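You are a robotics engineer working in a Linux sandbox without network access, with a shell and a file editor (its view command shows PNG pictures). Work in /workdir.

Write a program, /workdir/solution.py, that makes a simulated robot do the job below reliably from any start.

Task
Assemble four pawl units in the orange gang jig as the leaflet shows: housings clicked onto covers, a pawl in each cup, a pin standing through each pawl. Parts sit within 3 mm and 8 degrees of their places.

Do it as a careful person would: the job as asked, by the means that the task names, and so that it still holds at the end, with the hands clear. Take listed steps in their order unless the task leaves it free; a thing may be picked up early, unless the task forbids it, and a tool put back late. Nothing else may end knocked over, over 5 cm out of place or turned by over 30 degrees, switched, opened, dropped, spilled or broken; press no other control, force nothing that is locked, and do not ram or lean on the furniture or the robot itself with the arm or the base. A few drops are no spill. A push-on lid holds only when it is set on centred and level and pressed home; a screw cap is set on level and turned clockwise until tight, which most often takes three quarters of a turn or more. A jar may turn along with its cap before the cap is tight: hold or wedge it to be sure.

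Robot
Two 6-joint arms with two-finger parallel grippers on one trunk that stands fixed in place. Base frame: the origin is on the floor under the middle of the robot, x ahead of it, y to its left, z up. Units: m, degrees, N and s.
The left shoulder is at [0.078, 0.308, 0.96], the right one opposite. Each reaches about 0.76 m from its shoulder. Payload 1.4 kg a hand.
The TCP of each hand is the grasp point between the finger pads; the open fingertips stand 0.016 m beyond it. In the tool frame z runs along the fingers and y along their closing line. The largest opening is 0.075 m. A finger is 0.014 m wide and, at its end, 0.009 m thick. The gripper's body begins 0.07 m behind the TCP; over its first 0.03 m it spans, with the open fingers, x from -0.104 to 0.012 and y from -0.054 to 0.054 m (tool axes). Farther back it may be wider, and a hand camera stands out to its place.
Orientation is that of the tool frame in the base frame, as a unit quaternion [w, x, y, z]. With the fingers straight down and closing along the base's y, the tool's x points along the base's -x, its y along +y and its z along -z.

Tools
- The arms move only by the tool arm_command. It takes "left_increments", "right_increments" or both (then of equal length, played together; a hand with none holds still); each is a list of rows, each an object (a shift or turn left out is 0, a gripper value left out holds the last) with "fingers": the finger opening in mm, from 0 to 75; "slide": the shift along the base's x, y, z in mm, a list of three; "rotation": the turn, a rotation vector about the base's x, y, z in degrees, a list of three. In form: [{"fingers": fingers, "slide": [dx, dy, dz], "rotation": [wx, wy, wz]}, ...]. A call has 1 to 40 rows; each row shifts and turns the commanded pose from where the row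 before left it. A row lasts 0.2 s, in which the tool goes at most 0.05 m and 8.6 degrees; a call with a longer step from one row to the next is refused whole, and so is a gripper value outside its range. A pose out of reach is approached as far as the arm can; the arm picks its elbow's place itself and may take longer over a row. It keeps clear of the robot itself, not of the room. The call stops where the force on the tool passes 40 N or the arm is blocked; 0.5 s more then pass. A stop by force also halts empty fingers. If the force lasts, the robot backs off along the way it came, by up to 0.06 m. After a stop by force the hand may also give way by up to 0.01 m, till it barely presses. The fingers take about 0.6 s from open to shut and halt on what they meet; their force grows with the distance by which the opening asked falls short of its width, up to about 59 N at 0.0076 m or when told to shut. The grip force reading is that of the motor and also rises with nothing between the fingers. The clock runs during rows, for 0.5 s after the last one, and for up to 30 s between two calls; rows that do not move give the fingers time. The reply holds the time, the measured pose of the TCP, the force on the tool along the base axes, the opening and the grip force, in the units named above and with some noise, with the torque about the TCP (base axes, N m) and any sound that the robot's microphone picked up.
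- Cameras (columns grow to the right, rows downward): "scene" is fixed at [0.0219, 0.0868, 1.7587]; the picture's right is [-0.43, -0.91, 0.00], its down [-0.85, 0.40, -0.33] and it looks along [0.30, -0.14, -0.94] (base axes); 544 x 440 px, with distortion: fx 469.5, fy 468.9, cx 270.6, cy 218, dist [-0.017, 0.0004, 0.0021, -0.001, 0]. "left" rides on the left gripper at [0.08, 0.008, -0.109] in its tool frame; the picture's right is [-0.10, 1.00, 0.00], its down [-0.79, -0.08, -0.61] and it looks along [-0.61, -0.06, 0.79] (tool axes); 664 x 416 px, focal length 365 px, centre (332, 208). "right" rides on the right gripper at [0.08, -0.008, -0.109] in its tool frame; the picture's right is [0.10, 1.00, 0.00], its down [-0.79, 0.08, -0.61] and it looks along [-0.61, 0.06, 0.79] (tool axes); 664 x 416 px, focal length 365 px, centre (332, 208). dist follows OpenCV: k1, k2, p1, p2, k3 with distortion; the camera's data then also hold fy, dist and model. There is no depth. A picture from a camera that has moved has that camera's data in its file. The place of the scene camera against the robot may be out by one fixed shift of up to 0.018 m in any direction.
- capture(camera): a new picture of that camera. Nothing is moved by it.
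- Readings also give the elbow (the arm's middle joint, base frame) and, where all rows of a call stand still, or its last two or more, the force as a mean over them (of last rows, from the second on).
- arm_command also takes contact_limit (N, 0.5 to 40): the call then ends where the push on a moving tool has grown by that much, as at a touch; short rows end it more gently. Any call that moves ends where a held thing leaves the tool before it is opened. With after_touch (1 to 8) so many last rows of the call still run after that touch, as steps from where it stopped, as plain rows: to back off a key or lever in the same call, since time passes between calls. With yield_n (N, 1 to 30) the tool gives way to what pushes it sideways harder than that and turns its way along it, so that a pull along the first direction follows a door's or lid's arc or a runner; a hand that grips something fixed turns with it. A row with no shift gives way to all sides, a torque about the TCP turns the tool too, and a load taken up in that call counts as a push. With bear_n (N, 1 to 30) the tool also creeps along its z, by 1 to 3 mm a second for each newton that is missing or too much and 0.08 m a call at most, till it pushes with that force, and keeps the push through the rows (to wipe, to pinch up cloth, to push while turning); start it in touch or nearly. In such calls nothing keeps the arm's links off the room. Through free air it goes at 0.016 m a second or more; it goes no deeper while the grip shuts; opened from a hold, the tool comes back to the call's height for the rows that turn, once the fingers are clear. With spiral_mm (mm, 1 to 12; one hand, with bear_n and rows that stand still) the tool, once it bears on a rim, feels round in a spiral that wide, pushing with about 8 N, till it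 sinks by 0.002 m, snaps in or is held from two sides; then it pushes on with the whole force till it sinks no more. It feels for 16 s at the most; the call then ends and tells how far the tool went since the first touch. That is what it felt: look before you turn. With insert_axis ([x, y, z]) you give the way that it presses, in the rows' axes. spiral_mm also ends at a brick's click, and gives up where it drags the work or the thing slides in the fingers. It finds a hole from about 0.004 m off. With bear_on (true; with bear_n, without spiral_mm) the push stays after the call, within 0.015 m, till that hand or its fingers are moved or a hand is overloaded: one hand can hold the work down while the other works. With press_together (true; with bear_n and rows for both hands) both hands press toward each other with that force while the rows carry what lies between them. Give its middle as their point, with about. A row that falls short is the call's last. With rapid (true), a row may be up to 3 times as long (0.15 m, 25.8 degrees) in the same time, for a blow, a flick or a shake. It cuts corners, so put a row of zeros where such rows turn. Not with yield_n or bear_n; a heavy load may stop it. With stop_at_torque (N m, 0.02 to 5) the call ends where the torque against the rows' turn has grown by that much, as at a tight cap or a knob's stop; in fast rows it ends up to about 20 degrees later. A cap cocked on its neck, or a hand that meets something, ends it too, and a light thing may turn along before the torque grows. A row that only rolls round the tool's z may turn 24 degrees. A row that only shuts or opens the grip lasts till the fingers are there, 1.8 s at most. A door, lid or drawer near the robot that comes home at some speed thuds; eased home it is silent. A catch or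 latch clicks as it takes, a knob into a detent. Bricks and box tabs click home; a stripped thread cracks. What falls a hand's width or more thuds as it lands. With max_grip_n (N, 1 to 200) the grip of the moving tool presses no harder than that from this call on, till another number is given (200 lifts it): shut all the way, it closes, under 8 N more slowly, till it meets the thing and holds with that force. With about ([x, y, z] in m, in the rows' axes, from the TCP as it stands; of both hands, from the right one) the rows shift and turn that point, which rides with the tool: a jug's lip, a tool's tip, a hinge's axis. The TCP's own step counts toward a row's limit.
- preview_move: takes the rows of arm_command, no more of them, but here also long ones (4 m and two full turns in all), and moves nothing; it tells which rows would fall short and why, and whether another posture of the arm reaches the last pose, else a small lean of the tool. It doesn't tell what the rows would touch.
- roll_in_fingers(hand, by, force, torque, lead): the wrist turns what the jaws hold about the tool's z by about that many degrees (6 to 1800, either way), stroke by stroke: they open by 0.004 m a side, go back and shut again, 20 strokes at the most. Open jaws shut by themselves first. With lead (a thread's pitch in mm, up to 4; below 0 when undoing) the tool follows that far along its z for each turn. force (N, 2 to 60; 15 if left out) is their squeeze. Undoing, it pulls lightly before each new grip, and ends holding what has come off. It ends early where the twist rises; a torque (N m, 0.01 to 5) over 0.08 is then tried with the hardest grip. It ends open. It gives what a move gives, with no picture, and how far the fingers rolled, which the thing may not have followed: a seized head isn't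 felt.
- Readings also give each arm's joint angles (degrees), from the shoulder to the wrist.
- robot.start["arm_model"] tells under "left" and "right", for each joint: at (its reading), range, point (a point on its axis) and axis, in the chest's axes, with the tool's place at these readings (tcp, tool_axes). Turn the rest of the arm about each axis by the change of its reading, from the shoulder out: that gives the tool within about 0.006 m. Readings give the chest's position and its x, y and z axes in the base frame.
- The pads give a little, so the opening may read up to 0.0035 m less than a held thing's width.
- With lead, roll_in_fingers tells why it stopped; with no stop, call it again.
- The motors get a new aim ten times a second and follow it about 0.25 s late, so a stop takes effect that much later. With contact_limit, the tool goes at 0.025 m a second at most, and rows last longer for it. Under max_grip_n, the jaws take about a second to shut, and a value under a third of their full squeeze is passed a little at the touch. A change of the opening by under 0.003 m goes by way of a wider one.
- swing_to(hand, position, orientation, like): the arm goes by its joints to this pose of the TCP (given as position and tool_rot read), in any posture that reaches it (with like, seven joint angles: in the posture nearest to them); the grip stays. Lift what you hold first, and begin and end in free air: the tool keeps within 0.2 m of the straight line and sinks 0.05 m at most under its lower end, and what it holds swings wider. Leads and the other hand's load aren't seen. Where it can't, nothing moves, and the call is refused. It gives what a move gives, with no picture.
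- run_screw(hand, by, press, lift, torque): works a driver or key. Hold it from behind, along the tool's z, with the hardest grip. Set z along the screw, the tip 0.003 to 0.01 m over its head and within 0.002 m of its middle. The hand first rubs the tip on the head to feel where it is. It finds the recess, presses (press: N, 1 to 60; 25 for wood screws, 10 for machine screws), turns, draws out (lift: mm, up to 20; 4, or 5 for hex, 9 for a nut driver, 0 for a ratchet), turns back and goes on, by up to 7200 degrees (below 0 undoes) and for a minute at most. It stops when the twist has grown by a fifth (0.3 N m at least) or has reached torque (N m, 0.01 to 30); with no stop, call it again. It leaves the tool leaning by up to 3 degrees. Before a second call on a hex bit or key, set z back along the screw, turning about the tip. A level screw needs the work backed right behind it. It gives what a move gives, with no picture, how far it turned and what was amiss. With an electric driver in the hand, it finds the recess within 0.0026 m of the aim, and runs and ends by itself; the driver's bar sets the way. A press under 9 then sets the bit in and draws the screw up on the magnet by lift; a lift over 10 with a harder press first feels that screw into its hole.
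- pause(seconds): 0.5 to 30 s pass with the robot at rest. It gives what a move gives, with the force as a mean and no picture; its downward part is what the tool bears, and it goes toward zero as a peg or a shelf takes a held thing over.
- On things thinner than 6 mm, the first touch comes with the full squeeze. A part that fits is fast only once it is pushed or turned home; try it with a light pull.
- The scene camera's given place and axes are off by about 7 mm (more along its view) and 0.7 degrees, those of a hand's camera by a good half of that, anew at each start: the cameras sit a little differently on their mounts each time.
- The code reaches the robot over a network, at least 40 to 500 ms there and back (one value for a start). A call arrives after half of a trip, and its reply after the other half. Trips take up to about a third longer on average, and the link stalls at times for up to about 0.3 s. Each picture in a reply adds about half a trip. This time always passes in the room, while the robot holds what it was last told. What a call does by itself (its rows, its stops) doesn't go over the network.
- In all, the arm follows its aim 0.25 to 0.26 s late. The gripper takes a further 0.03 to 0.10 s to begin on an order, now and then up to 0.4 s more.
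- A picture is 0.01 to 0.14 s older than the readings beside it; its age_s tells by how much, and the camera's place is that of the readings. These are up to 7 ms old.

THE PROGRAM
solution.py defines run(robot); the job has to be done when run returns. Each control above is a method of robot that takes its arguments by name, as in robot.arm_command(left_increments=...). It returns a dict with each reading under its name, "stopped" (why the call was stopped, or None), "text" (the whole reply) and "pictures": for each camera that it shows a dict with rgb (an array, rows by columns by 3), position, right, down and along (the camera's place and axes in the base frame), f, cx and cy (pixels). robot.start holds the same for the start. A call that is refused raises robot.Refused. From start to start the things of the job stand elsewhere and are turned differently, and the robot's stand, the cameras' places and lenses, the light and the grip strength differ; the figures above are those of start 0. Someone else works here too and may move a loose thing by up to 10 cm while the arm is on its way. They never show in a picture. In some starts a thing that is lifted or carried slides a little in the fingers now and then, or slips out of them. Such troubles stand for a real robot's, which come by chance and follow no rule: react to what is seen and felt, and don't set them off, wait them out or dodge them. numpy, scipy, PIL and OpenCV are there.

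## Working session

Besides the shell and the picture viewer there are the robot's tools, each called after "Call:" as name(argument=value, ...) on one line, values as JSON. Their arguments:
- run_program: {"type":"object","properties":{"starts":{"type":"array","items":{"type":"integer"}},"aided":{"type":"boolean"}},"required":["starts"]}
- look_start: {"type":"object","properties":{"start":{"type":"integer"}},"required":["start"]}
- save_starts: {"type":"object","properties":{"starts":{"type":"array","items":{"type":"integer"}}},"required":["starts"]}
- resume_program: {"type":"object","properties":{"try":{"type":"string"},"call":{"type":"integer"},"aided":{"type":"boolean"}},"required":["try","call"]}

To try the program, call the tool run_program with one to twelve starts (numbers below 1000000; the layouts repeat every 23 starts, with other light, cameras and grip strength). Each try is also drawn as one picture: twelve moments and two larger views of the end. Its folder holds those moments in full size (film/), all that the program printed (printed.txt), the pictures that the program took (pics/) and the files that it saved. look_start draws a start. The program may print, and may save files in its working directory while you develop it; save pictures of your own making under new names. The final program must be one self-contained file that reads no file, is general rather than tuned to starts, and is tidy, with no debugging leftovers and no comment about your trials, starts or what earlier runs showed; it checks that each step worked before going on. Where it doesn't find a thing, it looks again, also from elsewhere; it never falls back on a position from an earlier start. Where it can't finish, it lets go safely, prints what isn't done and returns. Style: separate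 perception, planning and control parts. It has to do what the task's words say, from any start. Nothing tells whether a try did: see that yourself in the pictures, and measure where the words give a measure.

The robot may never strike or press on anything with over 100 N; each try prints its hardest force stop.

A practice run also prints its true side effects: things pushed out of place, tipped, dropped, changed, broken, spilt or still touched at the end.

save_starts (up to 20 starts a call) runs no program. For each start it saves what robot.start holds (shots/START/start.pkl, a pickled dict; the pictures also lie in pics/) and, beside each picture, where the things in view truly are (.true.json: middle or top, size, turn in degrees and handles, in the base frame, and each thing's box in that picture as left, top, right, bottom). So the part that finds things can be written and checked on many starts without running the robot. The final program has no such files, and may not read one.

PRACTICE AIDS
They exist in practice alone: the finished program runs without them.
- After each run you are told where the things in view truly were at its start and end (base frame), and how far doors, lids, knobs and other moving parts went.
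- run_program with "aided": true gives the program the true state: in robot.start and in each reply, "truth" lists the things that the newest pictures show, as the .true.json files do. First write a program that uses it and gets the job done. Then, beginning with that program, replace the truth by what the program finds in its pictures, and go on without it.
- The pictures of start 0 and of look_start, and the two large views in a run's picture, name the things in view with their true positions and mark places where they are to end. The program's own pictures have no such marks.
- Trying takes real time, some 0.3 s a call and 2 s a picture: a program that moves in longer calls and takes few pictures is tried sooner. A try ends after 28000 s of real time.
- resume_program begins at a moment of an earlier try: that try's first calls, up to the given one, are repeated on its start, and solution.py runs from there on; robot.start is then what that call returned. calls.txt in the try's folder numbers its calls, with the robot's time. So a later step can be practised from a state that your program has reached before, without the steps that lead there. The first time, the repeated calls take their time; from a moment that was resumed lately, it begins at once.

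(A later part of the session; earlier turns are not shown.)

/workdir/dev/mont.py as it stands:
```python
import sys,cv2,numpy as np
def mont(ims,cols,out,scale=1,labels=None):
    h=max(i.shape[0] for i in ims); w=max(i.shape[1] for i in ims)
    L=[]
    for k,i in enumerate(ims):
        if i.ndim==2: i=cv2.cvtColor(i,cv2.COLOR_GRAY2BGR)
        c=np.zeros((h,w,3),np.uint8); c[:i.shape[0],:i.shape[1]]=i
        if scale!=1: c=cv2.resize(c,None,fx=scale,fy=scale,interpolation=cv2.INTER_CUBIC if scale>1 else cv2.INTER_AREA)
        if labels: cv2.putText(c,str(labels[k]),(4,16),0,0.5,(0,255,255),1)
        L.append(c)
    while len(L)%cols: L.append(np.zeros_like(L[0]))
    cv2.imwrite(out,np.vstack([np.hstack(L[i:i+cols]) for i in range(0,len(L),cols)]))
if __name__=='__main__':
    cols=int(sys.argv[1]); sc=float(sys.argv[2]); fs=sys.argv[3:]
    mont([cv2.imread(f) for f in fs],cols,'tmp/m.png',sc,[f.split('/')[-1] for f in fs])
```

```bash
cd /workdir && cat src/h_arm.py src/i_job.py src/j_hands.py src/k_job.py
```

```text
# ============================================================================
# Control
# ============================================================================

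class Trouble(Exception):
    """A step did not work out; the job goes on from what is seen next."""


class Lag:
    """How far each joint rests behind its command: a bias, a share of its load, and its friction."""

    def __init__(self):
        self.terms = np.tile([0, 0, 0.25 * DEG], (6, 1))
        self.cov = np.tile(np.diag([0.4, 0.1, 0.15]) ** 2 * DEG ** 2, (6, 1, 1))

    def predict(self, causes):
        return (self.terms * causes).sum(1)

    def doubt(self, degrees):
        self.cov[:, 0, 0] += (degrees * DEG) ** 2

    def learn(self, causes, lags):
        leverage = np.einsum("jab,jb->ja", self.cov, causes)
        gains = leverage / ((leverage * causes).sum(1, keepdims=True) + (0.1 * DEG) ** 2) * np.abs(causes[:, 2:])
        self.terms += gains * np.clip(lags - self.predict(causes), -DEG, DEG)[:, None]
        self.cov -= gains[:, :, None] * leverage[:, None]
        self.cov[:, 2, 2] += (0.02 * DEG) ** 2


class Arm:
    """Moves one hand to true poses, making up for the soft joints."""

    def __init__(self, robot, scene, side):
        self.robot, self.scene, self.side, self.rig = robot, scene, side, scene.rigs[side]
        self.aim, self.lag = tool_pose(robot.start, side), Lag()
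        self.parked, self.snaps = False, 0

    def command(self, rows, **options):
        reply = self.robot.arm_command(**{self.side + "_increments": rows}, **options)
        self.rig.follow(tool_pose(reply, self.side))
        self.rig.open_to(1000 * reply[self.side + "_width"])
        self.snaps += "snap" in reply["text"]
        if reply["stopped"]:
            self.aim = tool_pose(reply, self.side)
            self.lag.doubt(0.5)
            raise Trouble("the arm was stopped: %s" % reply["stopped"])
        return reply

    def look(self):
        return self.scene.observe(self.side, self.robot.capture(camera=self.side)["pictures"][self.side])

    def fingers(self, width, **options):
        return self.command([{"fingers": float(width)}], **options)

    def path(self, end, straight, pace):
        """Postures from here to `end` that start and stop gently, at most `pace` millimetres apart."""
        chain, start = self.rig.chain, self.rig.joints
        first, last = chain.forward(start), chain.forward(end)
        for count in itertools.count(3):
            shares = np.sin(np.linspace(0, np.pi / 2, count + 1))[:, None] ** 2
            postures = start + shares * (end - start)
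            if straight:
                turns = Rotation.from_rotvec(shares * rotvec(inv(first) @ last)).as_matrix()
                line = chain.inverse(pose(first[:3, 3] + shares * (last - first)[:3, 3], first[:3, :3] @ turns))
                postures += np.nan_to_num(line - line[0] - shares * (line[-1] - line[0]))
            tools = chain.forward(postures)
            steps = inv(tools[:-1]) @ tools[1:]
            if np.linalg.norm(steps[:, :3, 3], axis=1).max() < pace \
                    and np.linalg.norm(rotvec(steps), axis=1).max() < min(7.2, pace / 3) * DEG:
                return postures[1:]

    def move(self, tool, straight=True, pace=15, fingers=None, touching=False):
        """Goes to a pose. A move that may end `touching` something tells nothing of the joints' lag."""
        chain, start, end = self.rig.chain, self.rig.joints, self.rig.posture(tool)
        if not chain.slack(end) > 0.5:
            raise Trouble("a pose is out of reach")
        directions = np.sign(end - start) * (np.abs(end - start) > 0.04 * DEG)
        rows, self.parked = [], False
        for posture in self.path(end, straight, pace):
            causes = np.c_[np.ones(6), chain.loads(posture), directions]
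            commanded = posture + self.lag.predict(causes)
            rows += self.rows_to(chain.forward(commanded))
        if fingers is not None:
            rows[0]["fingers"] = float(fingers)
        for first in range(0, len(rows), 39):
            reply = self.command(rows[first:first + 39] + [{}])
        self.lag.doubt(0.02 + 0.004 * np.linalg.norm(end - start) / DEG)
        if not touching:
            self.lag.learn(causes, commanded - self.rig.joints)
        return reply

    def rows_to(self, aim):
        """Rows that take the commanded pose to a new one, in the robot's own smallest steps."""
        slide, rotation = (aim - self.aim)[:3, 3], rotvec(aim @ inv(self.aim)) / DEG
        count = int(max(np.linalg.norm(slide) / 49, np.linalg.norm(rotation) / 8.5)) + 1
        slide, rotation = np.round(slide / count, 1), np.round(rotation / count, 2)
        self.aim = pose(self.aim[:3, 3] + count * slide, rot(count * rotation * DEG) @ self.aim[:3, :3])
        return [{"slide": slide.tolist(), "rotation": rotation.tolist()} for _ in range(count)]

    def shift(self, offset, rows=1):
        """Shifts the commanded pose as it stands, so that each joint keeps its lag."""
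        self.command([row for _ in range(rows) for row in self.rows_to(pose(offset / rows) @ self.aim)])

    def creep(self, tool, point, across, along):
        """Nudges a point of the tool to within `across` and `along` the vertical of where a pose has it.

        It sinks only while it is nearly on line. Returns whether it got there, unhindered.
        """
        first_lag = (self.aim - self.rig.tool())[:3, 3]
        for _ in range(40):
            miss = apply(tool, point) - apply(self.rig.tool(), point)
            off = np.linalg.norm(miss[:2])
            if off < across and abs(miss[2]) < along:
                return True
            if np.linalg.norm((self.aim - self.rig.tool())[:3, 3] - first_lag) > 8:
                break
            sinking = miss[2] < 0 and off > across + 0.5
            step = np.r_[unit(miss[:2]) * np.clip(0.5 * off, 0.5, 1) * (off > 0.7 * across),
                         np.sign(miss[2]) * np.clip(0.5 * abs(miss[2]), 0.5, 1.2) * (abs(miss[2]) > along and not sinking)]
            self.shift(step)
        return False

    def travel(self, tool, fingers=None):
        """Goes to a pose over and around whatever is in the way."""
        tools = plan_transit(self.scene, self.rig, tool)
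        if tools is None:
            raise Trouble("no clear way was found")
        for waypoint in tools:
            far = np.linalg.norm((waypoint - self.rig.tool())[:2, 3]) > 10 or apart(waypoint, self.rig.tool())[1] > 5
            self.move(waypoint, not far, 42 if far else 25, fingers if waypoint is tool else None)

    def park(self):
        if not self.parked:
            self.travel(parking_pose(self.scene, self.rig))
            self.parked = True


class Lookout:
    """Takes the cameras to where they are needed, and finds things."""

    def __init__(self, robot):
        self.scene = Scene(robot.start)
        self.arms = {side: Arm(robot, self.scene, side) for side in SIDES}

    def use(self, side):
        """An arm, once the other one is out of its way."""
        for other in self.arms.values():
            if other.side != side:
                other.park()
        return self.arms[side]

    def view(self, target, distance, side=None, **wishes):
        """A picture of a point, by whichever arm can take it best; None if neither can."""
        plans = {name: plan_view(self.scene, self.scene.rigs[name], target, distance, **wishes)
                 for name in ([side] if side else SIDES)}
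        side = min(plans, key=lambda name: plans[name][0] + 2 * self.arms[name].parked
                   - self.scene.rigs[name].outward * target[1] / 100)
        if plans[side][1] is None:
            return None
        arm = self.use(side)
        arm.travel(plans[side][1], fingers=75)
        return arm.look()

    def close_views(self, target, distance, count, side=None):
        """Pictures of a point from several directions."""
        views = []
        for yaw, tilt in ((0, -10), (50, 10), (-50, 10), (0, 25), (100, 0), (-100, 0))[:count]:
            seen_along = [unit(target - view.pose[:3, 3]) for view in views]
            views += filter(None, [self.view(target, distance, side, yaw=yaw, tilt=tilt, avoid=seen_along)])
        return views

    def missing(self):
        """The kinds of large things that are not all known."""
        wanted = {"jig": 1, "strip": 1, "rack": 1, "cover": len(STATIONS), "housing": len(STATIONS)}
        return [kind for kind, count in wanted.items() if len(self.scene.all(kind)) < count]

    def sweep(self, places, distance, yaw=0, thorough=False):
        """Looks at places (x, y to the arm's own side) with each arm, till nothing is missing."""
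        for side, sign in zip(SIDES, (1, -1)):
            for x, y in places:
                if thorough or self.missing():
                    view = self.view(np.array([x, sign * y, 0]), distance, side, yaw=sign * yaw)
                    if view:
                        discover(self.scene, view)

    def survey(self):
        scene = self.scene
        for arm in self.arms.values():
            discover(scene, arm.look())
        self.sweep(((340, 380), (340, 60), (480, 120), (500, 380), (660, 330), (660, 60)), 340, thorough=True)
        discover_leaflet(scene, scene.views)
        for yaw in (-40, 40):
            self.sweep(grid((300, 450, 600, 740), (0, 220, 440)), 280, yaw)

    def find_pawls(self):
        strip, views = self.scene.one("strip"), []
        for y in (-40, 40):
            views += self.close_views(apply(strip.pose, (-5, y, 10)), 185, 3)
        discover_pawls(self.scene, views, strip.middle, 130)

    def find_pins(self):
        rack = self.scene.one("rack")
        for y in SLOTS:
            self.scene.put_on(Body("pin", None), rack, flat_pose(0, y, 8), spread(0.3, (2, 2, 0)))
        self.close_views(rack.middle, 185, 2)


class Handler:
    """Picks parts up and sets them down, steering by the hand's camera."""

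    HOVER = {"cover": 45, "housing": 45, "pawl": 32, "pin": 32}
    GRIP = {"cover": 25, "housing": 30, "pawl": 20, "pin": 20}

    def __init__(self, lookout):
        self.lookout, self.scene = lookout, lookout.scene

    def steer(self, arm, wanted, point, across, along):
        """Brings a point of the tool to where `wanted`, the tool's pose by the newest picture, has it."""
        for _ in range(4):
            miss = apply(arm.rig.tool(), point) - apply(wanted(), point)
            if np.linalg.norm(miss[:2]) < across and abs(miss[2]) < along:
                return True
            free = arm.creep(wanted(), point, 0.8 * across, 0.8 * along)
            self.watch(arm)
            if not free:
                break
        return False

    def watch(self, arm):
        """Takes a picture, in which what the hand holds must still show."""
        rig = arm.rig
        if rig.held:
            self.scene.stir(rig, (0.1, 0.03, 0.1), (0.1, 0.4, 0.1))
        view = arm.look()
        if rig.held and view.scores[rig.held][0] < 0.4:
            raise Trouble("the %s is no longer seen in the hand" % rig.held.kind)
        return view

    def pick(self, part, move):
        arm, small = self.lookout.use(move.side), part.shape.radius < 20

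        def grasp(lift=0):
            return raised(part.pose @ move.grasp, lift)

        arm.travel(grasp(self.HOVER[part.kind]), approach_width(move.width))
        if arm.look().scores.get(part, (0, 0))[0] < 0.45:
            raise Trouble("a %s is not where it was" % part.kind)
        for lift in (8 if small else 16, 1):
            arm.move(grasp(lift), pace=7)
            arm.look()
        self.steer(arm, grasp, np.zeros(3), *((1.3, 1.0) if small else (1.8, 1.6)))
        arm.fingers(0, max_grip_n=self.GRIP[part.kind])
        if abs(arm.rig.width - move.width) > 3.5:
            raise Trouble("the fingers closed to %.1f mm on a %s" % (arm.rig.width, part.kind))
        self.scene.grab(arm.rig, part)
        arm.rig.unsettle(0.3)
        arm.move(raised(arm.rig.tool(), self.HOVER[part.kind]), pace=8)
        self.watch(arm)
        return arm

    def lower(self, arm, place, entry, across):
        """Lines the load up at the height `entry` over its place, and brings it down."""
        rig, part = arm.rig, arm.rig.held

        def over(height):
            return tool_for(rig, raised(place(), height))

        arm.travel(over(entry + 24))
        self.watch(arm)
        arm.move(over(entry + 1), pace=7)
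        self.watch(arm)
        foot = (inv(rig.hand.pose) @ part.pose)[:3, 3]
        self.steer(arm, lambda: over(entry), foot, across, 1.3)
        if part.shape.radius < 20:
            arm.creep(over(0), foot, across, 0.7)
        else:
            arm.move(over(-1.5), pace=4, touching=True)
        rig.unsettle(0.5)
        self.scene.stir(rig, 0.3, 0.7)
        self.watch(arm)

    def press(self, arm):
        """Bears down on the load, harder each time, till it snaps home."""
        rest, snaps = arm.aim, arm.snaps
        for depth in (13, 12, 15, 15):
            if arm.snaps == snaps:
                arm.shift(-depth * UP, 6)
        arm.shift((rest - arm.aim)[:3, 3], 4)

    def release(self, arm, shift, angle):
        """Opens the hand, and draws it up and away."""
        rig, part = arm.rig, arm.rig.held
        self.scene.let_go(rig, shift, angle)
        arm.fingers(release_width(rig.width + 1))
        rig.unsettle(0.3)
        arm.move(raised(rig.tool(), self.HOVER[part.kind]), pace=8)


class Job:
    """Builds the units in the leaflet's order: all covers, all housings, all pawls, all pins."""

    ORDER = ("cover", "housing", "pawl", "pin")
    # How high over its seat each part is lined up, and how exactly.
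    ENTRIES = {"cover": (24, 1.2), "housing": (17, 1.0), "pawl": (8.5, 0.7), "pin": (14, 0.8)}

    def __init__(self, robot):
        self.lookout = Lookout(robot)
        self.scene, self.handler = self.lookout.scene, Handler(self.lookout)
        self.units = [{} for _ in STATIONS]
        self.shunned = collections.defaultdict(list)

    def seat(self, kind, station):
        if kind in ("cover", "housing"):
            return self.scene.one("jig").pose @ flat_pose(*STATIONS[station], SEATS[kind])
        return self.units[station]["housing"].pose @ flat_pose(*CUP, SEATS[kind])

    def open_stations(self, kind):
        step = self.ORDER.index(kind)
        return [station for station, unit in enumerate(self.units) if len(unit) == step]

    def loose(self, kind):
        return [part for part in self.scene.all(kind) if not any(unit.get(kind) is part for unit in self.units)]

    def goals(self, kind):
        """The ways to leave a part at an open station: (station, pose from the seat), pose and cost of each."""
        ways = [(np.eye(4), 0)]
        if kind == "pawl":
            ways = [(pose(drop * UP), (drop / 3) ** 2) for drop in (1, 2, 3, 4)]
        elif kind == "pin":
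            ways = [(flat_pose(0, 0, 0, yaw), 0) for yaw in range(0, 360, 30)]
        rows = [((station, way), self.seat(kind, station) @ way, cost)
                for station in self.open_stations(kind) for way, cost in ways]
        labels, places, costs = zip(*rows)
        return labels, np.array(places), np.array(costs, float)

    def fetch(self, kind):
        """Picks up a loose part; returns the arm and the move that was planned."""
        _, places, costs = self.goals(kind)
        jig = self.scene.one("jig")
        for part in sorted(self.loose(kind), key=lambda part: (len(self.shunned[part]), tilt_of(part.pose) > 12,
                                                               np.linalg.norm(part.middle - jig.middle))):
            move = plan_move(self.scene, part, places, costs, self.shunned[part])
            if move:
                return self.handler.pick(part, move), move
        raise Trouble("no %s can be picked up" % kind)

    def set_down(self, arm, wanted):
        part = arm.rig.held
        self.handler.lower(arm, lambda: wanted, 6, 2)
        self.handler.release(arm, 1, 4)
        arm.look()

    def deliver(self, arm, move):
        part, kind = arm.rig.held, arm.rig.held.kind
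        labels, places, costs = self.goals(kind)
        index = plan_release(self.scene, arm.rig, places, costs) if move.index is not None else None
        if index is None:
            return self.set_down(arm, move.goal)
        (station, way), (entry, across), snaps = labels[index], self.ENTRIES[kind], arm.snaps
        self.handler.lower(arm, lambda: self.seat(kind, station) @ way, entry - way[2, 3], across)
        if kind == "housing" and arm.snaps == snaps:
            self.handler.press(arm)
        self.handler.release(arm, (0.6, 0.6, 1.5), 2)
        arm.look()
        self.units[station][kind] = part
        if kind == "housing":
            self.scene.forget(self.units[station]["cover"])

    def run(self):
        self.lookout.survey()
        for kind in self.ORDER:
            if kind == "pawl":
                self.lookout.find_pawls()
            if kind == "pin":
                self.lookout.find_pins()
            for _ in range(12):
                if self.open_stations(kind):
                    self.deliver(*self.fetch(kind))


def run(robot):
    Job(robot).run()
```

```bash
cd /workdir && cat mk.sh res.sh lg.sh ov.sh ed.py cr.py; ls dev runs tmp | head -150; cat dev/x4.py; cat dev/wrap.py dev/hooks.py 2>/dev/null
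```

```text
#!/bin/bash
# mk.sh [experiment]: build solution.py; with an experiment file, add the development wrapper
cd /workdir; cat src/*.py > solution.py
if [ -n "$1" ]; then cat dev/draw.py dev/wrap.py dev/hooks.py "$@" >> solution.py; fi
python3 -m py_compile solution.py && wc -l solution.py
#!/bin/bash
# res.sh RUN CALL [extra]: build a solution that resumes from a checkpoint
r=$(ls -d /workdir/runs/$1*|head -1)
cat > /workdir/tmp/res.py <<F
def run(robot):
    Spy(robot); J=load('$r/ck$2.pkl'); _N['calls']=$2; Lookout.survey=lambda s:0
    try: J.run()
    except Exception: traceback.print_exc()
    show(J.scene)
F
/workdir/mk.sh /workdir/tmp/res.py $3
#!/bin/bash
# lg.sh RUN FROM TO : log lines by call number
awk -v a=$2 -v b=${3:-99999} '{n=substr($1,2)+0; if(n>=a&&n<=b) print}' runs/$1*/log.txt | sed -E 's/ +/ /g; s/\[ /[/g' | cut -c1-${W:-200}
#!/bin/bash
# ov.sh RUN cols scale n...
r=$(ls -d runs/$1*|head -1); c=$2; s=$3; shift 3; f=""; for n in "$@"; do f="$f $r/ov/$(printf %04d $n).jpg"; done
python3 dev/mont.py $c $s $f
def sub(f,a,b):
    f='/workdir/src/'+[x for x in __import__('os').listdir('/workdir/src') if x.startswith(f)][0]
    s=open(f).read(); assert s.count(a)==1,(f,s.count(a),a); open(f,'w').write(s.replace(a,b))
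def between(f,a,b,new):
    f='/workdir/src/'+[x for x in __import__('os').listdir('/workdir/src') if x.startswith(f)][0]
    s=open(f).read(); assert s.count(a)==1,(f,s.count(a),a); i=s.index(a); j=s.index(b,i+len(a)) if b else len(s); open(f,'w').write(s[:i]+new+s[j:])
import sys,glob,cv2; sys.path.insert(0,'dev'); from mont import mont
# cr.py RUN cols scale x0 x1 y0 y1 n...   (crop of overlays, in picture pixels)
r=sorted(glob.glob(f'runs/{sys.argv[1]}*'))[0]; x0,x1,y0,y1=[2*int(a) for a in sys.argv[4:8]]; ns=sys.argv[8:]
mont([cv2.imread(f'{r}/ov/{int(n):04d}.jpg')[y0:y1,x0:x1] for n in ns],int(sys.argv[2]),'tmp/m.png',float(sys.argv[3]),ns)
dev:
ba.py
base0.py
base1.py
common.py
data1.pkl
data2.pkl
draw.py
e1.py
e2.py
e3.py
e4.py
fake.py
hooks.py
kin.py
lib.py
models.py
mont.py
par_cover.json
par_hand.json
par_housing.json
par_jig.json
par_pawl.json
par_pin.json
par_rack.json
par_strip.json
wrap.py
x1.py
x2.py
x3.py
x4.py
x5.py

runs:
002_start1
004_start0
005_start0
006_start11
007_start0
007_start11
007_start5
008_start23
008_start24
008_start25
008_start26
008_start27
008_start28
008_start29
008_start30
008_start31
008_start32
008_start33
008_start34
009_start0
010_start0
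011_start0
012_start0
012_start5
013_start12
014_start12
015_start12
016_start12
017_start12

tmp:
a.png
b.png
cal1.pkl
dry
leaf.pkl
m.jpg
m.png
o1
o2
poses0.pkl
poses1.pkl
res.py
sc.pkl
t1.py
t10.py
t11.py
t2.py
t3.py
t4.py
t5.py
t6.py
t7.py
t8.py
t9.py
u1.py
u2.py
u3.py
u4.py
u5.py
u6.py
u7.py
u8.py
u9.py
v1.py
w1.py
w10.py
w11.py
w2.py
w3.py
w4.py
w5.py
w6.py
w7.py
w8.py
w9.py
def run(robot):
    J=Job(Spy(robot))
    try: J.run()
    except Exception: traceback.print_exc()
    show(J.scene); dump(J,'state.pkl')

# ---- development wrapper ----
import pickle,time,os,traceback,copyreg
np.set_printoptions(precision=2,suppress=True,linewidth=200)
_log=open('log.txt','w')
_N={'calls':0,'pics':0,'t':0.0,'truth':None,'robot':None}
def log(*a): print(f"[{_N['calls']} {_N['t']:.0f}s]",*a,file=_log,flush=True)
class Spy:
    def __init__(s,r): _N['robot']=r; s.start=r.start; s.Refused=r.Refused
    def __getstate__(s): return {}
    def __setstate__(s,d):
        r=_N['robot']
        if r: s.start=r.start; s.Refused=r.Refused
    def __getattr__(s,k):
        if k.startswith('__'): raise AttributeError(k)
        f=getattr(_N['robot'],k)
        def g(**kw):
            r=f(**kw); _N['calls']+=1; _N['t']=r.get('time',_N['t']); _N.setdefault('last',{}).update(r)
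            if r.get('truth'): _N['truth']=r['truth']
            if k!='capture':
                t=r['text']
                if r['stopped'] or any(w in t.lower() for w in('click','thud','short','sound','heard','crack')) or 'bear_n' in kw: log('TEXT',r['stopped'],'|',' / '.join(l for l in t.split('\n') if not l.startswith(('left_','right_','chest','time'))))
            return r
        return g
_obs=Scene.observe
def _observe(s,side,pic):
    t=time.process_time(); rig=s.rigs[side]; pre=rig.camera(); v=_obs(s,side,pic); _N['pics']+=1; n=_N['calls']
    log('look',side,f'{time.process_time()-t:.1f}s','shift',np.round(apart(pre,v.pose),2),' '.join(f'{b.kind[:3]}{x[0]:.2f}/{x[1]:.0f}' for b,x in v.scores.items() if x[1]))
    if SAVE:
        os.makedirs('ov',exist_ok=True); cv2.imwrite(f'ov/{n:04d}.jpg',overlay(s,v)[:660],[1,88])
    return v
Scene.observe=_observe
_mv=Arm.move
def _move(s,tool,*a,**k):
    p0=s.rig.tool()[:3,3]; r=_mv(s,tool,*a,**k); T=s.rig.tool()
    log('move',s.side[0],tool[:3,3].round(1),'by',round(float(np.linalg.norm(p0-tool[:3,3])),1),'err',(T-tool)[:3,3],'rot',rotvec(T@inv(tool))/DEG,'F',r[s.side+'_wrist_force'],'w',round(s.rig.width,1))
    return r
Arm.move=_move
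View.__getstate__=lambda s:{**vars(s),'images':{},'rgb':s.rgb.astype(np.uint8)}
View.__setstate__=lambda s,d:vars(s).update({**d,'rgb':d['rgb'].astype(np.float32)})
Body.__getstate__=lambda s:{k:v for k,v in vars(s).items() if k!='shape'}
def _bs(s,d): vars(s).update(d); s.shape=shape_of(d['kind'])
Body.__setstate__=_bs
class _P(pickle.Pickler):
    def persistent_id(s,o):
        if isinstance(o,type) and globals().get(o.__name__) is o and o.__module__==Scene.__module__: return o.__name__
    def reducer_override(s,o):
        if type(o).__module__==Scene.__module__ and not isinstance(o,(type,tuple,BaseException)) and not callable(o):
            return copyreg._reconstructor,(type(o),object,None),o.__getstate__()
        return NotImplemented
class _U(pickle.Unpickler):
    def persistent_load(s,n): return globals()[n]
def dump(o,name):
    with open(name,'wb') as f: _P(f).dump(o)
def load(name):
    o=_U(open(name,'rb')).load(); sc=getattr(o,'scene',None)
    if sc:
        for r in sc.rigs.values(): r.open_to(r.width)
    return o
def show(sc):
    for b in sc.bodies: log(' ',b.kind,b.middle.round(1),'z0',round(b.pose[2,3],2),'yaw',round(np.degrees(np.arctan2(b.pose[1,0],b.pose[0,0])),1),'tilt',round(float(tilt_of(b.pose)),1),b.carrier or '')
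SAVE=True
def tru(name,near):
    c=[t for t in _N['truth'] or [] if name in t['name']]
    if c:
        t=min(c,key=lambda t:np.linalg.norm(np.array(t['centre'])*1000-(0,0,740)-near)); log('   TRUE',t['name'],np.array(t['centre'])*1000-(0,0,740),t['yaw'],t['tilt'],np.array(t['foot_top_z'])*1000-740)
def hook(cls,name,after,before=None):
    f=getattr(cls,name)
    def g(*a,**k):
        b=before(*a,**k) if before else None
        r=f(*a,**k); after(b,r,*a,**k); return r
    setattr(cls,name,g)
hook(Arm,'creep',lambda b,r,s,tool,pt,*a:log('creep',r,'n',_N['calls']-b[0],'from',b[1],'to',apply(s.rig.tool(),pt)-apply(tool,pt)),lambda s,tool,pt,*a:(_N['calls'],apply(s.rig.tool(),pt)-apply(tool,pt)))
hook(Handler,'pick',lambda b,arm,s,part,mv:log('PICKED',part.kind,'w',arm.rig.width,'inhand',to_twist(inv(mv.grasp)@inv(part.pose)@arm.rig.hand.pose)*[1,1,1,57.3,57.3,57.3]),
     lambda s,part,mv:log('PICK',part.kind,part.middle,'tilt',round(float(tilt_of(part.pose))),mv.side,mv.index,'w',mv.width,'goal',mv.goal[:3,3],'lean',round(180-float(tilt_of(part.pose@mv.grasp))),round(180-float(tilt_of(mv.goal@mv.grasp)))))
def _low(b,r,s,arm,place,*a):
    x=inv(place())@arm.rig.camera()@arm.rig.held.pose; log('DOWN',x[:3,3],'yaw',round(yaw_of(x),1),'tilt',round(float(tilt_of(x)),1))
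hook(Handler,'lower',_low)
def _del(part,r,s,arm,mv):
    for st,u in enumerate(s.units):
        if u.get(part.kind) is part:
            x=inv(s.seat(part.kind,st))@part.pose; log('SEATED',part.kind,st,x[:3,3],'yaw',round(yaw_of(x),1),'tilt',round(float(tilt_of(x)),1))
    tru(part.kind,part.middle); dump(s,f'ck{_N["calls"]}.pkl')
hook(Job,'deliver',_del,lambda s,arm,mv:arm.rig.held)
```

```bash
cd /workdir && ls pics start0/pics runs/017_start12 | head -60; cat dev/draw.py dev/lib.py dev/fake.py tmp/w10.py; cat shots/12/pics/*scene*.true.json | head -80
```

```text
pics:

runs/017_start12:
calls.txt
ck416.pkl
ck498.pkl
ck558.pkl
ck605.pkl
ck691.pkl
ck751.pkl
ck814.pkl
ck873.pkl
film
film.png
log.txt
ov
pics
printed.txt
solution.py

start0/pics:
000_left.json
000_left.png
000_right.json
000_right.png
000_scene.json
000_scene.png
def overlay(scene,view,bodies=None,scale=2,gamma=0.85,crop=None):
    im=(255*(view.rgb[:,:,::-1]/255)**gamma).astype(np.uint8)
    im=cv2.resize(im,None,fx=scale,fy=scale,interpolation=cv2.INTER_CUBIC)
    if bodies is None: bodies=[b for b in scene.standing() if b.kind!='leaflet']+[view.rig.held or view.rig.hand]
    for b in bodies:
        if not len(b.shape.points): continue
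        e=Edges(view,b,scene.others(view,b))
        if len(e.index)<3: continue
        o,s=e.search(2.0)
        for p,oo,ss in zip(e.pixels,o,s):
            q=np.round(((p+0.5)*scale-0.5)*16).astype(int)
            cv2.circle(im,tuple(q),12,(0,255,0) if ss>0.3 and abs(oo)<0.8 else (255,0,255),-1,cv2.LINE_AA,4)
        f,l=e.agreement(); c=(e.pixels.min(0)*scale).astype(int)
        cv2.putText(im,f'{f/l:.2f}',(int(c[0]),max(12,int(c[1]))),0,0.45,(0,255,255),1)
    if crop is not None:
        x0,x1,y0,y1=[int(c*scale) for c in crop]; im=im[max(0,y0):y1,max(0,x0):x1]
    return im
import sys,pickle,os,glob,json,time
sys.path.insert(0,'/workdir/dev')
for _f in sorted(glob.glob('/workdir/src/*.py')):
    exec(compile(open(_f).read(),_f,'exec'))
from mont import mont
np.set_printoptions(precision=2,suppress=True,linewidth=170)
exec(open('/workdir/dev/draw.py').read())
# dry run with a robot that only echoes poses and black pictures
import sys,os,pickle; os.makedirs('/workdir/tmp/dry',exist_ok=True); os.chdir('/workdir/tmp/dry'); sys.path.insert(0,'/workdir')
import solution as S, numpy as np
class R:
    Refused=RuntimeError
    def __init__(s):
        s.start=pickle.load(open('/workdir/shots/3/start.pkl','rb')); s.T={k:S.tool_pose(s.start,k) for k in S.SIDES}; s.M={k:S.inv(s.T[k])@S.camera_pose(s.start['pictures'][k]) for k in S.SIDES}; s.t=0
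    def arm_command(s,**k):
        r=dict(s.start); r['stopped']=None; r['text']=''
        for side in S.SIDES:
            for row in k.get(side+'_increments',[]):
                assert np.linalg.norm(row.get('slide',0))<=50 and np.linalg.norm(row.get('rotation',0))<=8.6
                s.T[side]=S.pose(s.T[side][:3,3]+row.get('slide',0),S.rot(np.radians(row.get('rotation',[0,0,0])))@s.T[side][:3,:3]); s.t+=0.2
            r[side+'_position']=s.T[side][:3,3]/1000; r[side+'_tool_rot']=np.roll(S.Rotation.from_matrix(s.T[side][:3,:3]).as_quat(),1)
        s.t+=0.8; r['time']=s.t; return r
    def capture(s,camera):
        p=dict(s.start['pictures'][camera]); C=s.T[camera]@s.M[camera]
        if s.t: p['rgb']=p['rgb']*0
        p['position']=C[:3,3]/1000; p['right'],p['down'],p['along']=C[:3,:3].T; return {'pictures':{camera:p}}
S.Lookout.missing=lambda s:[]
S.run(R()); L=S.load('state.pkl'); print(len(L.scene.bodies))
exec(open('/workdir/dev/lib.py').read())
def pics(run):
    for f in sorted(glob.glob(f'{run}/pics/*_left.png')+glob.glob(f'{run}/pics/*_right.png')):
        n=int(os.path.basename(f).split('_')[0])
        if n==0: continue
        p=json.load(open(f[:-3]+'json')); p['rgb']=cv2.imread(f)[:,:,::-1].copy(); yield n,f.split('_')[-1][:-4],p
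if __name__=='__main__':
  for run,s in (('runs/011_start0',0),('runs/008_start23',23),('runs/008_start24',24)):
    st=pickle.load(open(f'shots/{s}/start.pkl','rb')); sc=Scene(st); done=False
    for k,(n,side,p) in enumerate(pics(run)):
        if k>=14: break
        v=sc.observe(side,p)
        if k<10: discover(sc,v)
        if sc.one('jig') and not done: sc.belief.loosen(sc.one('jig'),spread((0,0,4),0)); done=True
    j=sc.one('jig'); print(s,[(b.kind[:3],round(b.pose[2,3],2)) for b in sc.bodies],np.sqrt(sc.belief.of(j)[2,2]),[r.table.values for r in sc.rigs.values()])
{"time_s": 0.0, "things": [{"name": "small cover", "centre": [0.363, -0.201, 0.75], "size": [0.073, 0.068, 0.019], "yaw": -173.0, "tilt": 0, "foot_top_z": [0.74, 0.759], "box": [329, 220, 370, 251]}, {"name": "hub pawl", "centre": [0.595, 0.254, 0.761], "size": [0.016, 0.015, 0.01], "yaw": -90.0, "tilt": 0, "foot_top_z": [0.756, 0.766], "box": [101, 256, 110, 264]}, {"name": "small cover", "centre": [0.663, -0.314, 0.75], "size": [0.073, 0.068, 0.019], "yaw": 24.0, "tilt": 0, "foot_top_z": [0.74, 0.759], "box": [289, 123, 324, 145]}, {"name": "hub pawl", "centre": [0.596, 0.21, 0.761], "size": [0.016, 0.015, 0.01], "yaw": -50.0, "tilt": 0, "foot_top_z": [0.756, 0.766], "box": [120, 246, 128, 253]}, {"name": "small cover", "centre": [0.462, -0.239, 0.75], "size": [0.073, 0.068, 0.019], "yaw": -11.0, "tilt": 0, "foot_top_z": [0.74, 0.759], "box": [313, 185, 349, 212]}, {"name": "hub pawl", "centre": [0.597, 0.168, 0.761], "size": [0.016, 0.015, 0.01], "yaw": -10.0, "tilt": 0, "foot_top_z": [0.756, 0.766], "box": [141, 236, 148, 243]}, {"name": "small cover", "centre": [0.455, -0.392, 0.75], "size": [0.073, 0.068, 0.019], "yaw": -174.0, "tilt": 0, "foot_top_z": [0.74, 0.759], "box": [369, 159, 407, 186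]}, {"name": "hub pawl", "centre": [0.597, 0.125, 0.761], "size": [0.016, 0.015, 0.01], "yaw": 30.0, "tilt": 0, "foot_top_z": [0.756, 0.766], "box": [159, 227, 167, 234]}, {"name": "small housing", "centre": [0.332, 0.184, 0.757], "size": [0.084, 0.068, 0.034], "yaw": -105.0, "tilt": 0, "foot_top_z": [0.74, 0.774], "box": [172, 322, 219, 360]}, {"name": "small housing", "centre": [0.457, 0.145, 0.757], "size": [0.084, 0.068, 0.034], "yaw": 163.0, "tilt": 0, "foot_top_z": [0.74, 0.774], "box": [169, 262, 205, 303]}, {"name": "small housing", "centre": [0.562, 0.389, 0.757], "size": [0.084, 0.068, 0.034], "yaw": -74.0, "tilt": 0, "foot_top_z": [0.74, 0.774], "box": [49, 284, 73, 303]}, {"name": "small housing", "centre": [0.391, 0.355, 0.757], "size": [0.084, 0.068, 0.034], "yaw": -82.0, "tilt": 0, "foot_top_z": [0.74, 0.774], "box": [77, 357, 109, 384]}]}
```

```bash
cd /workdir && ./lg.sh 017 0 | grep -v "] look\|] move\|z0.*yaw" | head -150
```

```text
[326 543s] PICK pawl [593.52 126.11 20.47] tilt 0 left 5 w 7.6 goal [463.91 38.2 47.18] lean 20 20
[337 577s] creep True n 5 from [1.44 -0.2 4.75] to [-0.83 -0.26 -0.79]
[341 582s] PICKED pawl w 6.2 inhand [0.1 1.39 -1.46 6.43 1.22 17.64]
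[379 624s] creep True n 32 from [0.08 0.52 1.44] to [0.3 -0.16 0.72]
[393 637s] creep True n 13 from [0.83 0.39 0.64] to [0.43 -0.26 0.92]
[398 642s] creep True n 4 from [0.69 -0.56 0.9 ] to [-0.34 -0.08 0.21]
[412 654s] creep False n 13 from [-0.41 0.03 7.78] to [-0.12 -0.41 1.51]
[413 654s] DOWN [-0.15 -0.4 2.06] yaw 0.4 tilt 0.7
[414 658s] TEXT None | left joints allow a turn about the tool's z of: [90.0, -150.0] / heard: snap
[416 660s] SEATED pawl 1 [-0.99 0.14 -0.04] yaw 3.0 tilt 0.2
[416 660s] TRUE hub pawl [468. 37. 51.] 4.0 0 [46. 56.]
[416 660s] PICK pawl [593.87 168.87 20.44] tilt 0 left 8 w 7.6 goal [359.68 38.48 46.49] lean 10 10
[429 680s] creep True n 7 from [0.55 0.24 2.59] to [-0.51 0.34 0.66]
[442 692s] creep True n 12 from [-0.08 0.31 1.29] to [0.23 -0.41 0.34]
[446 697s] PICKED pawl w 6.5 inhand [-0.45 0.05 1.7 0.16 0.14 -1.3 ]
[478 732s] creep True n 26 from [1.54 0.45 1.73] to [-0.33 0.23 0.86]
[494 747s] creep False n 15 from [-0.39 0.58 8.01] to [0.93 -0.08 1.98]
[495 747s] DOWN [0.75 0.5 2.29] yaw -0.0 tilt 1.7
[498 751s] SEATED pawl 3 [0.41 1.91 1.86] yaw -1.0 tilt 0.9
[498 751s] TRUE hub pawl [365. 39. 51.] -2.0 0 [46. 56.]
[498 751s] PICK pawl [593.19 211.76 20.48] tilt 0 left 5 w 7.6 goal [359.53 -61.93 47.38] lean 20 20
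[516 778s] creep False n 10 from [-0.59 0.33 1.35] to [-0.45 0.34 -1.68]
[520 783s] PICKED pawl w 6.7 inhand [-0.01 -0.21 -1.07 -1.39 1.23 -4.95]
[532 802s] creep True n 6 from [1.55 -1.91 1.64] to [0.4 -0.34 -0.28]
[543 814s] creep True n 10 from [-0.26 -1.75 -3.63] to [0.33 0.45 0.66]
[554 824s] creep False n 10 from [0.58 0.34 8.11] to [-0.13 -1.12 3.5 ]
[555 824s] DOWN [-0.22 -1.12 3.67] yaw 7.9 tilt 3.0
[558 829s] SEATED pawl 2 [-0.23 -1.16 4.66] yaw 8.0 tilt 3.0
[558 829s] TRUE hub pawl [365. -62. 52.] 3.0 28 [43. 62.]
[558 829s] PICK pawl [592.11 255.38 20.52] tilt 0 left 0 w 7.6 goal [463.7 -61.99 46.14] lean 30 30
[574 854s] creep True n 10 from [-1.57 1.09 0.64] to [-0.31 0.97 0.8 ]
[578 859s] PICKED pawl w 6.8 inhand [0.11 -0.44 -0.52 -1.92 0.39 -5.26]
[591 881s] creep False n 7 from [2.02 -2.18 0.45] to [-1.79 2.36 -2.27]
[601 891s] creep False n 9 from [-1.5 1.88 5.12] to [1.28 -0.53 6.81]
[602 891s] DOWN [1.38 -1.33 7.05] yaw 0.5 tilt 0.5
[605 896s] SEATED pawl 0 [0.88 -2.27 4.36] yaw 0.5 tilt 1.6
[605 896s] TRUE hub pawl [469. -65. 54.] 0.0 30 [46. 62.]
[610 912s] PICK pin [590.95 -182.92 19.9 ] tilt 1 right 44 w 4.92 goal [359.61 38.56 43.16] lean 9 8
[623 936s] creep True n 7 from [1.19 1.31 6.45] to [0.13 -0.77 -0.61]
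[627 941s] PICKED pin w 3.9 inhand [-4.67 0.09 1.12 0.75 23.02 0.44]
[643 971s] creep True n 9 from [4.46 -0.58 -1.01] to [0.31 0.03 0.7 ]
[652 979s] creep True n 8 from [6.06 -1.44 -0.11] to [0.24 0.19 -0.78]
[664 990s] creep True n 11 from [-1.26 0.47 -1.6 ] to [-0.09 0.01 -0.25]
[687 1011s] creep False n 22 from [-0.32 -0.14 13.63] to [1.21 0.64 4.95]
[688 1011s] DOWN [-0.52 0.42 6.67] yaw -0.3 tilt 20.1
[691 1016s] SEATED pin 3 [0.21 -0. 7.09] yaw -90.3 tilt 20.4
[691 1016s] TRUE pivot pin [360. 37. 62.] -175.0 17 [49. 75.]
[691 1016s] PICK pin [590.92 -226.97 19.77] tilt 1 right 29 w 4.92 goal [359.49 -61.66 43.02] lean 8 8
[702 1046s] creep True n 2 from [-1.16 0.31 1.91] to [-0.9 0.39 -0.05]
[706 1051s] PICKED pin w 3.7 inhand [-5.1 0.04 0.78 0.63 23.42 0.38]
[729 1087s] creep True n 16 from [-0.63 0.42 2.3 ] to [0.37 0.31 0.86]
[747 1103s] creep False n 17 from [-0.22 0.14 13.82] to [0.19 1.31 3.36]
[748 1103s] DOWN [-2.75 -6.61 4.8 ] yaw -0.1 tilt 16.8
[751 1109s] SEATED pin 0 [-4.4 5.8 4.87] yaw -120.2 tilt 17.8
[751 1109s] TRUE pivot pin [470. -64. 56.] 149.0 34 [44. 68.]
[751 1109s] PICK pin [591. -270.58 19.76] tilt 0 right 18 w 4.92 goal [359.61 -61.38 43.06] lean 8 8
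[760 1133s] creep True n 2 from [-1.21 0.24 1.9 ] to [0.58 -0.03 -0.52]
[764 1138s] PICKED pin w 4.0 inhand [-4.68 -0.09 1.05 -0.11 21.77 0.07]
[794 1183s] creep True n 23 from [1.06 0.23 2.29] to [-0.32 0.54 0.07]
[810 1198s] creep False n 15 from [-0.35 0.44 14.02] to [0.43 -0.77 5.48]
[811 1198s] DOWN [1.33 1.43 5.83] yaw -0.4 tilt 2.7
[814 1204s] SEATED pin 2 [0.29 -2.14 5.98] yaw -120.4 tilt 3.1
[814 1204s] TRUE pivot pin [370. -77. 52.] -149.0 111 [45. 60.]
[814 1204s] PICK pin [590.98 -314.33 19.76] tilt 0 right 2 w 4.92 goal [463.95 38.71 43.02] lean 16 16
[823 1225s] creep True n 2 from [0.45 0.28 1.64] to [-0.11 0.49 -0.67]
[827 1230s] PICKED pin w 4.0 inhand [2.93 0.11 1.92 1.41 -7.41 -0.79]
[848 1258s] creep True n 16 from [0.85 0.04 -0.19] to [-0.61 0.16 -0.54]
[855 1265s] creep True n 6 from [-1.16 0.24 -1.09] to [0.28 0.16 0.18]
[869 1278s] creep False n 13 from [-0.06 -0.49 14.14] to [0.66 0.06 6.09]
[870 1278s] DOWN [5.25 -4.84 6.48] yaw 1.2 tilt 19.0
[873 1283s] SEATED pin 1 [6.97 -1.56 6.48] yaw 31.2 tilt 19.0
[873 1283s] TRUE pivot pin [469. 35. 56.] -75.0 33 [44. 69.]
```

```bash
cd /workdir && ls tmp/*.png old runs/002_start1 runs/002_start1/pics | head -80; ls runs/017_start12/pics | tr '\n' ' '
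```

```text
tmp/a.png
tmp/b.png
tmp/m.png

old:
a_head.py
b_shape.py
d_track.py

runs/002_start1:
pics

runs/002_start1/pics:
000_left.json
000_left.png
000_right.json
000_right.png
000_scene.json
000_scene.png
356_left.json 356_left.png 358_left.json 358_left.png 360_left.json 360_left.png 362_left.json 362_left.png 364_left.json 364_left.png 366_left.json 366_left.png 369_left.json 369_left.png 371_left.json 371_left.png 373_left.json 373_left.png 376_left.json 376_left.png 382_left.json 382_left.png 385_left.json 385_left.png 389_left.json 389_left.png 391_left.json 391_left.png 425_left.json 425_left.png 440_left.json 440_left.png 445_left.json 445_left.png 459_left.json 459_left.png 462_left.json 462_left.png 465_left.json 465_left.png 467_left.json 467_left.png 469_left.json 469_left.png 477_left.json 477_left.png 490_left.json 490_left.png 493_left.json 493_left.png 498_left.json 498_left.png 500_left.json 500_left.png 527_left.json 527_left.png 544_left.json 544_left.png 547_left.json 547_left.png 551_left.json 551_left.png 553_left.json 553_left.png 555_left.json 555_left.png 566_left.json 566_left.png 570_left.json 570_left.png 574_left.json 574_left.png 576_left.json 576_left.png 583_left.json 583_left.png 594_left.json 594_left.png 606_left.json 606_left.png 609_left.json 609_left.png 611_left.json 611_left.png 613_left.json 613_left.png 615_left.json 615_left.png 626_left.json 626_left.png 629_left.json 629_left.png 634_left.json 634_left.png 636_left.json 636_left.png 644_left.json 644_left.png 654_left.json 654_left.png 657_left.json 657_left.png 660_right.json 660_right.png 662_right.json 662_right.png 665_right.json 665_right.png 667_right.json 667_right.png 669_right.json 669_right.png 677_right.json 677_right.png 680_right.json 680_right.png 685_right.json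 685_right.png 687_right.json 687_right.png 697_right.json 697_right.png 707_right.json 707_right.png 719_right.json 719_right.png 742_right.json 742_right.png 745_right.json 745_right.png 751_right.json 751_right.png 753_right.json 753_right.png 755_right.json 755_right.png 758_right.json 758_right.png 761_right.json 761_right.png 766_right.json 766_right.png 768_right.json 768_right.png 786_right.json 786_right.png 804_right.json 804_right.png 807_right.json 807_right.png 810_right.json 810_right.png 812_right.json 812_right.png 814_right.json 814_right.png 817_right.json 817_right.png 820_right.json 820_right.png 826_right.json 826_right.png 828_right.json 828_right.png 852_right.json 852_right.png 868_right.json 868_right.png 871_right.json 871_right.png 875_right.json 875_right.png 877_right.json 877_right.png 879_right.json 879_right.png 882_right.json 882_right.png 885_right.json 885_right.png 888_right.json 888_right.png 890_right.json 890_right.png 907_right.json 907_right.png 914_right.json 914_right.png 928_right.json 928_right.png 932_right.json 932_right.png 
```

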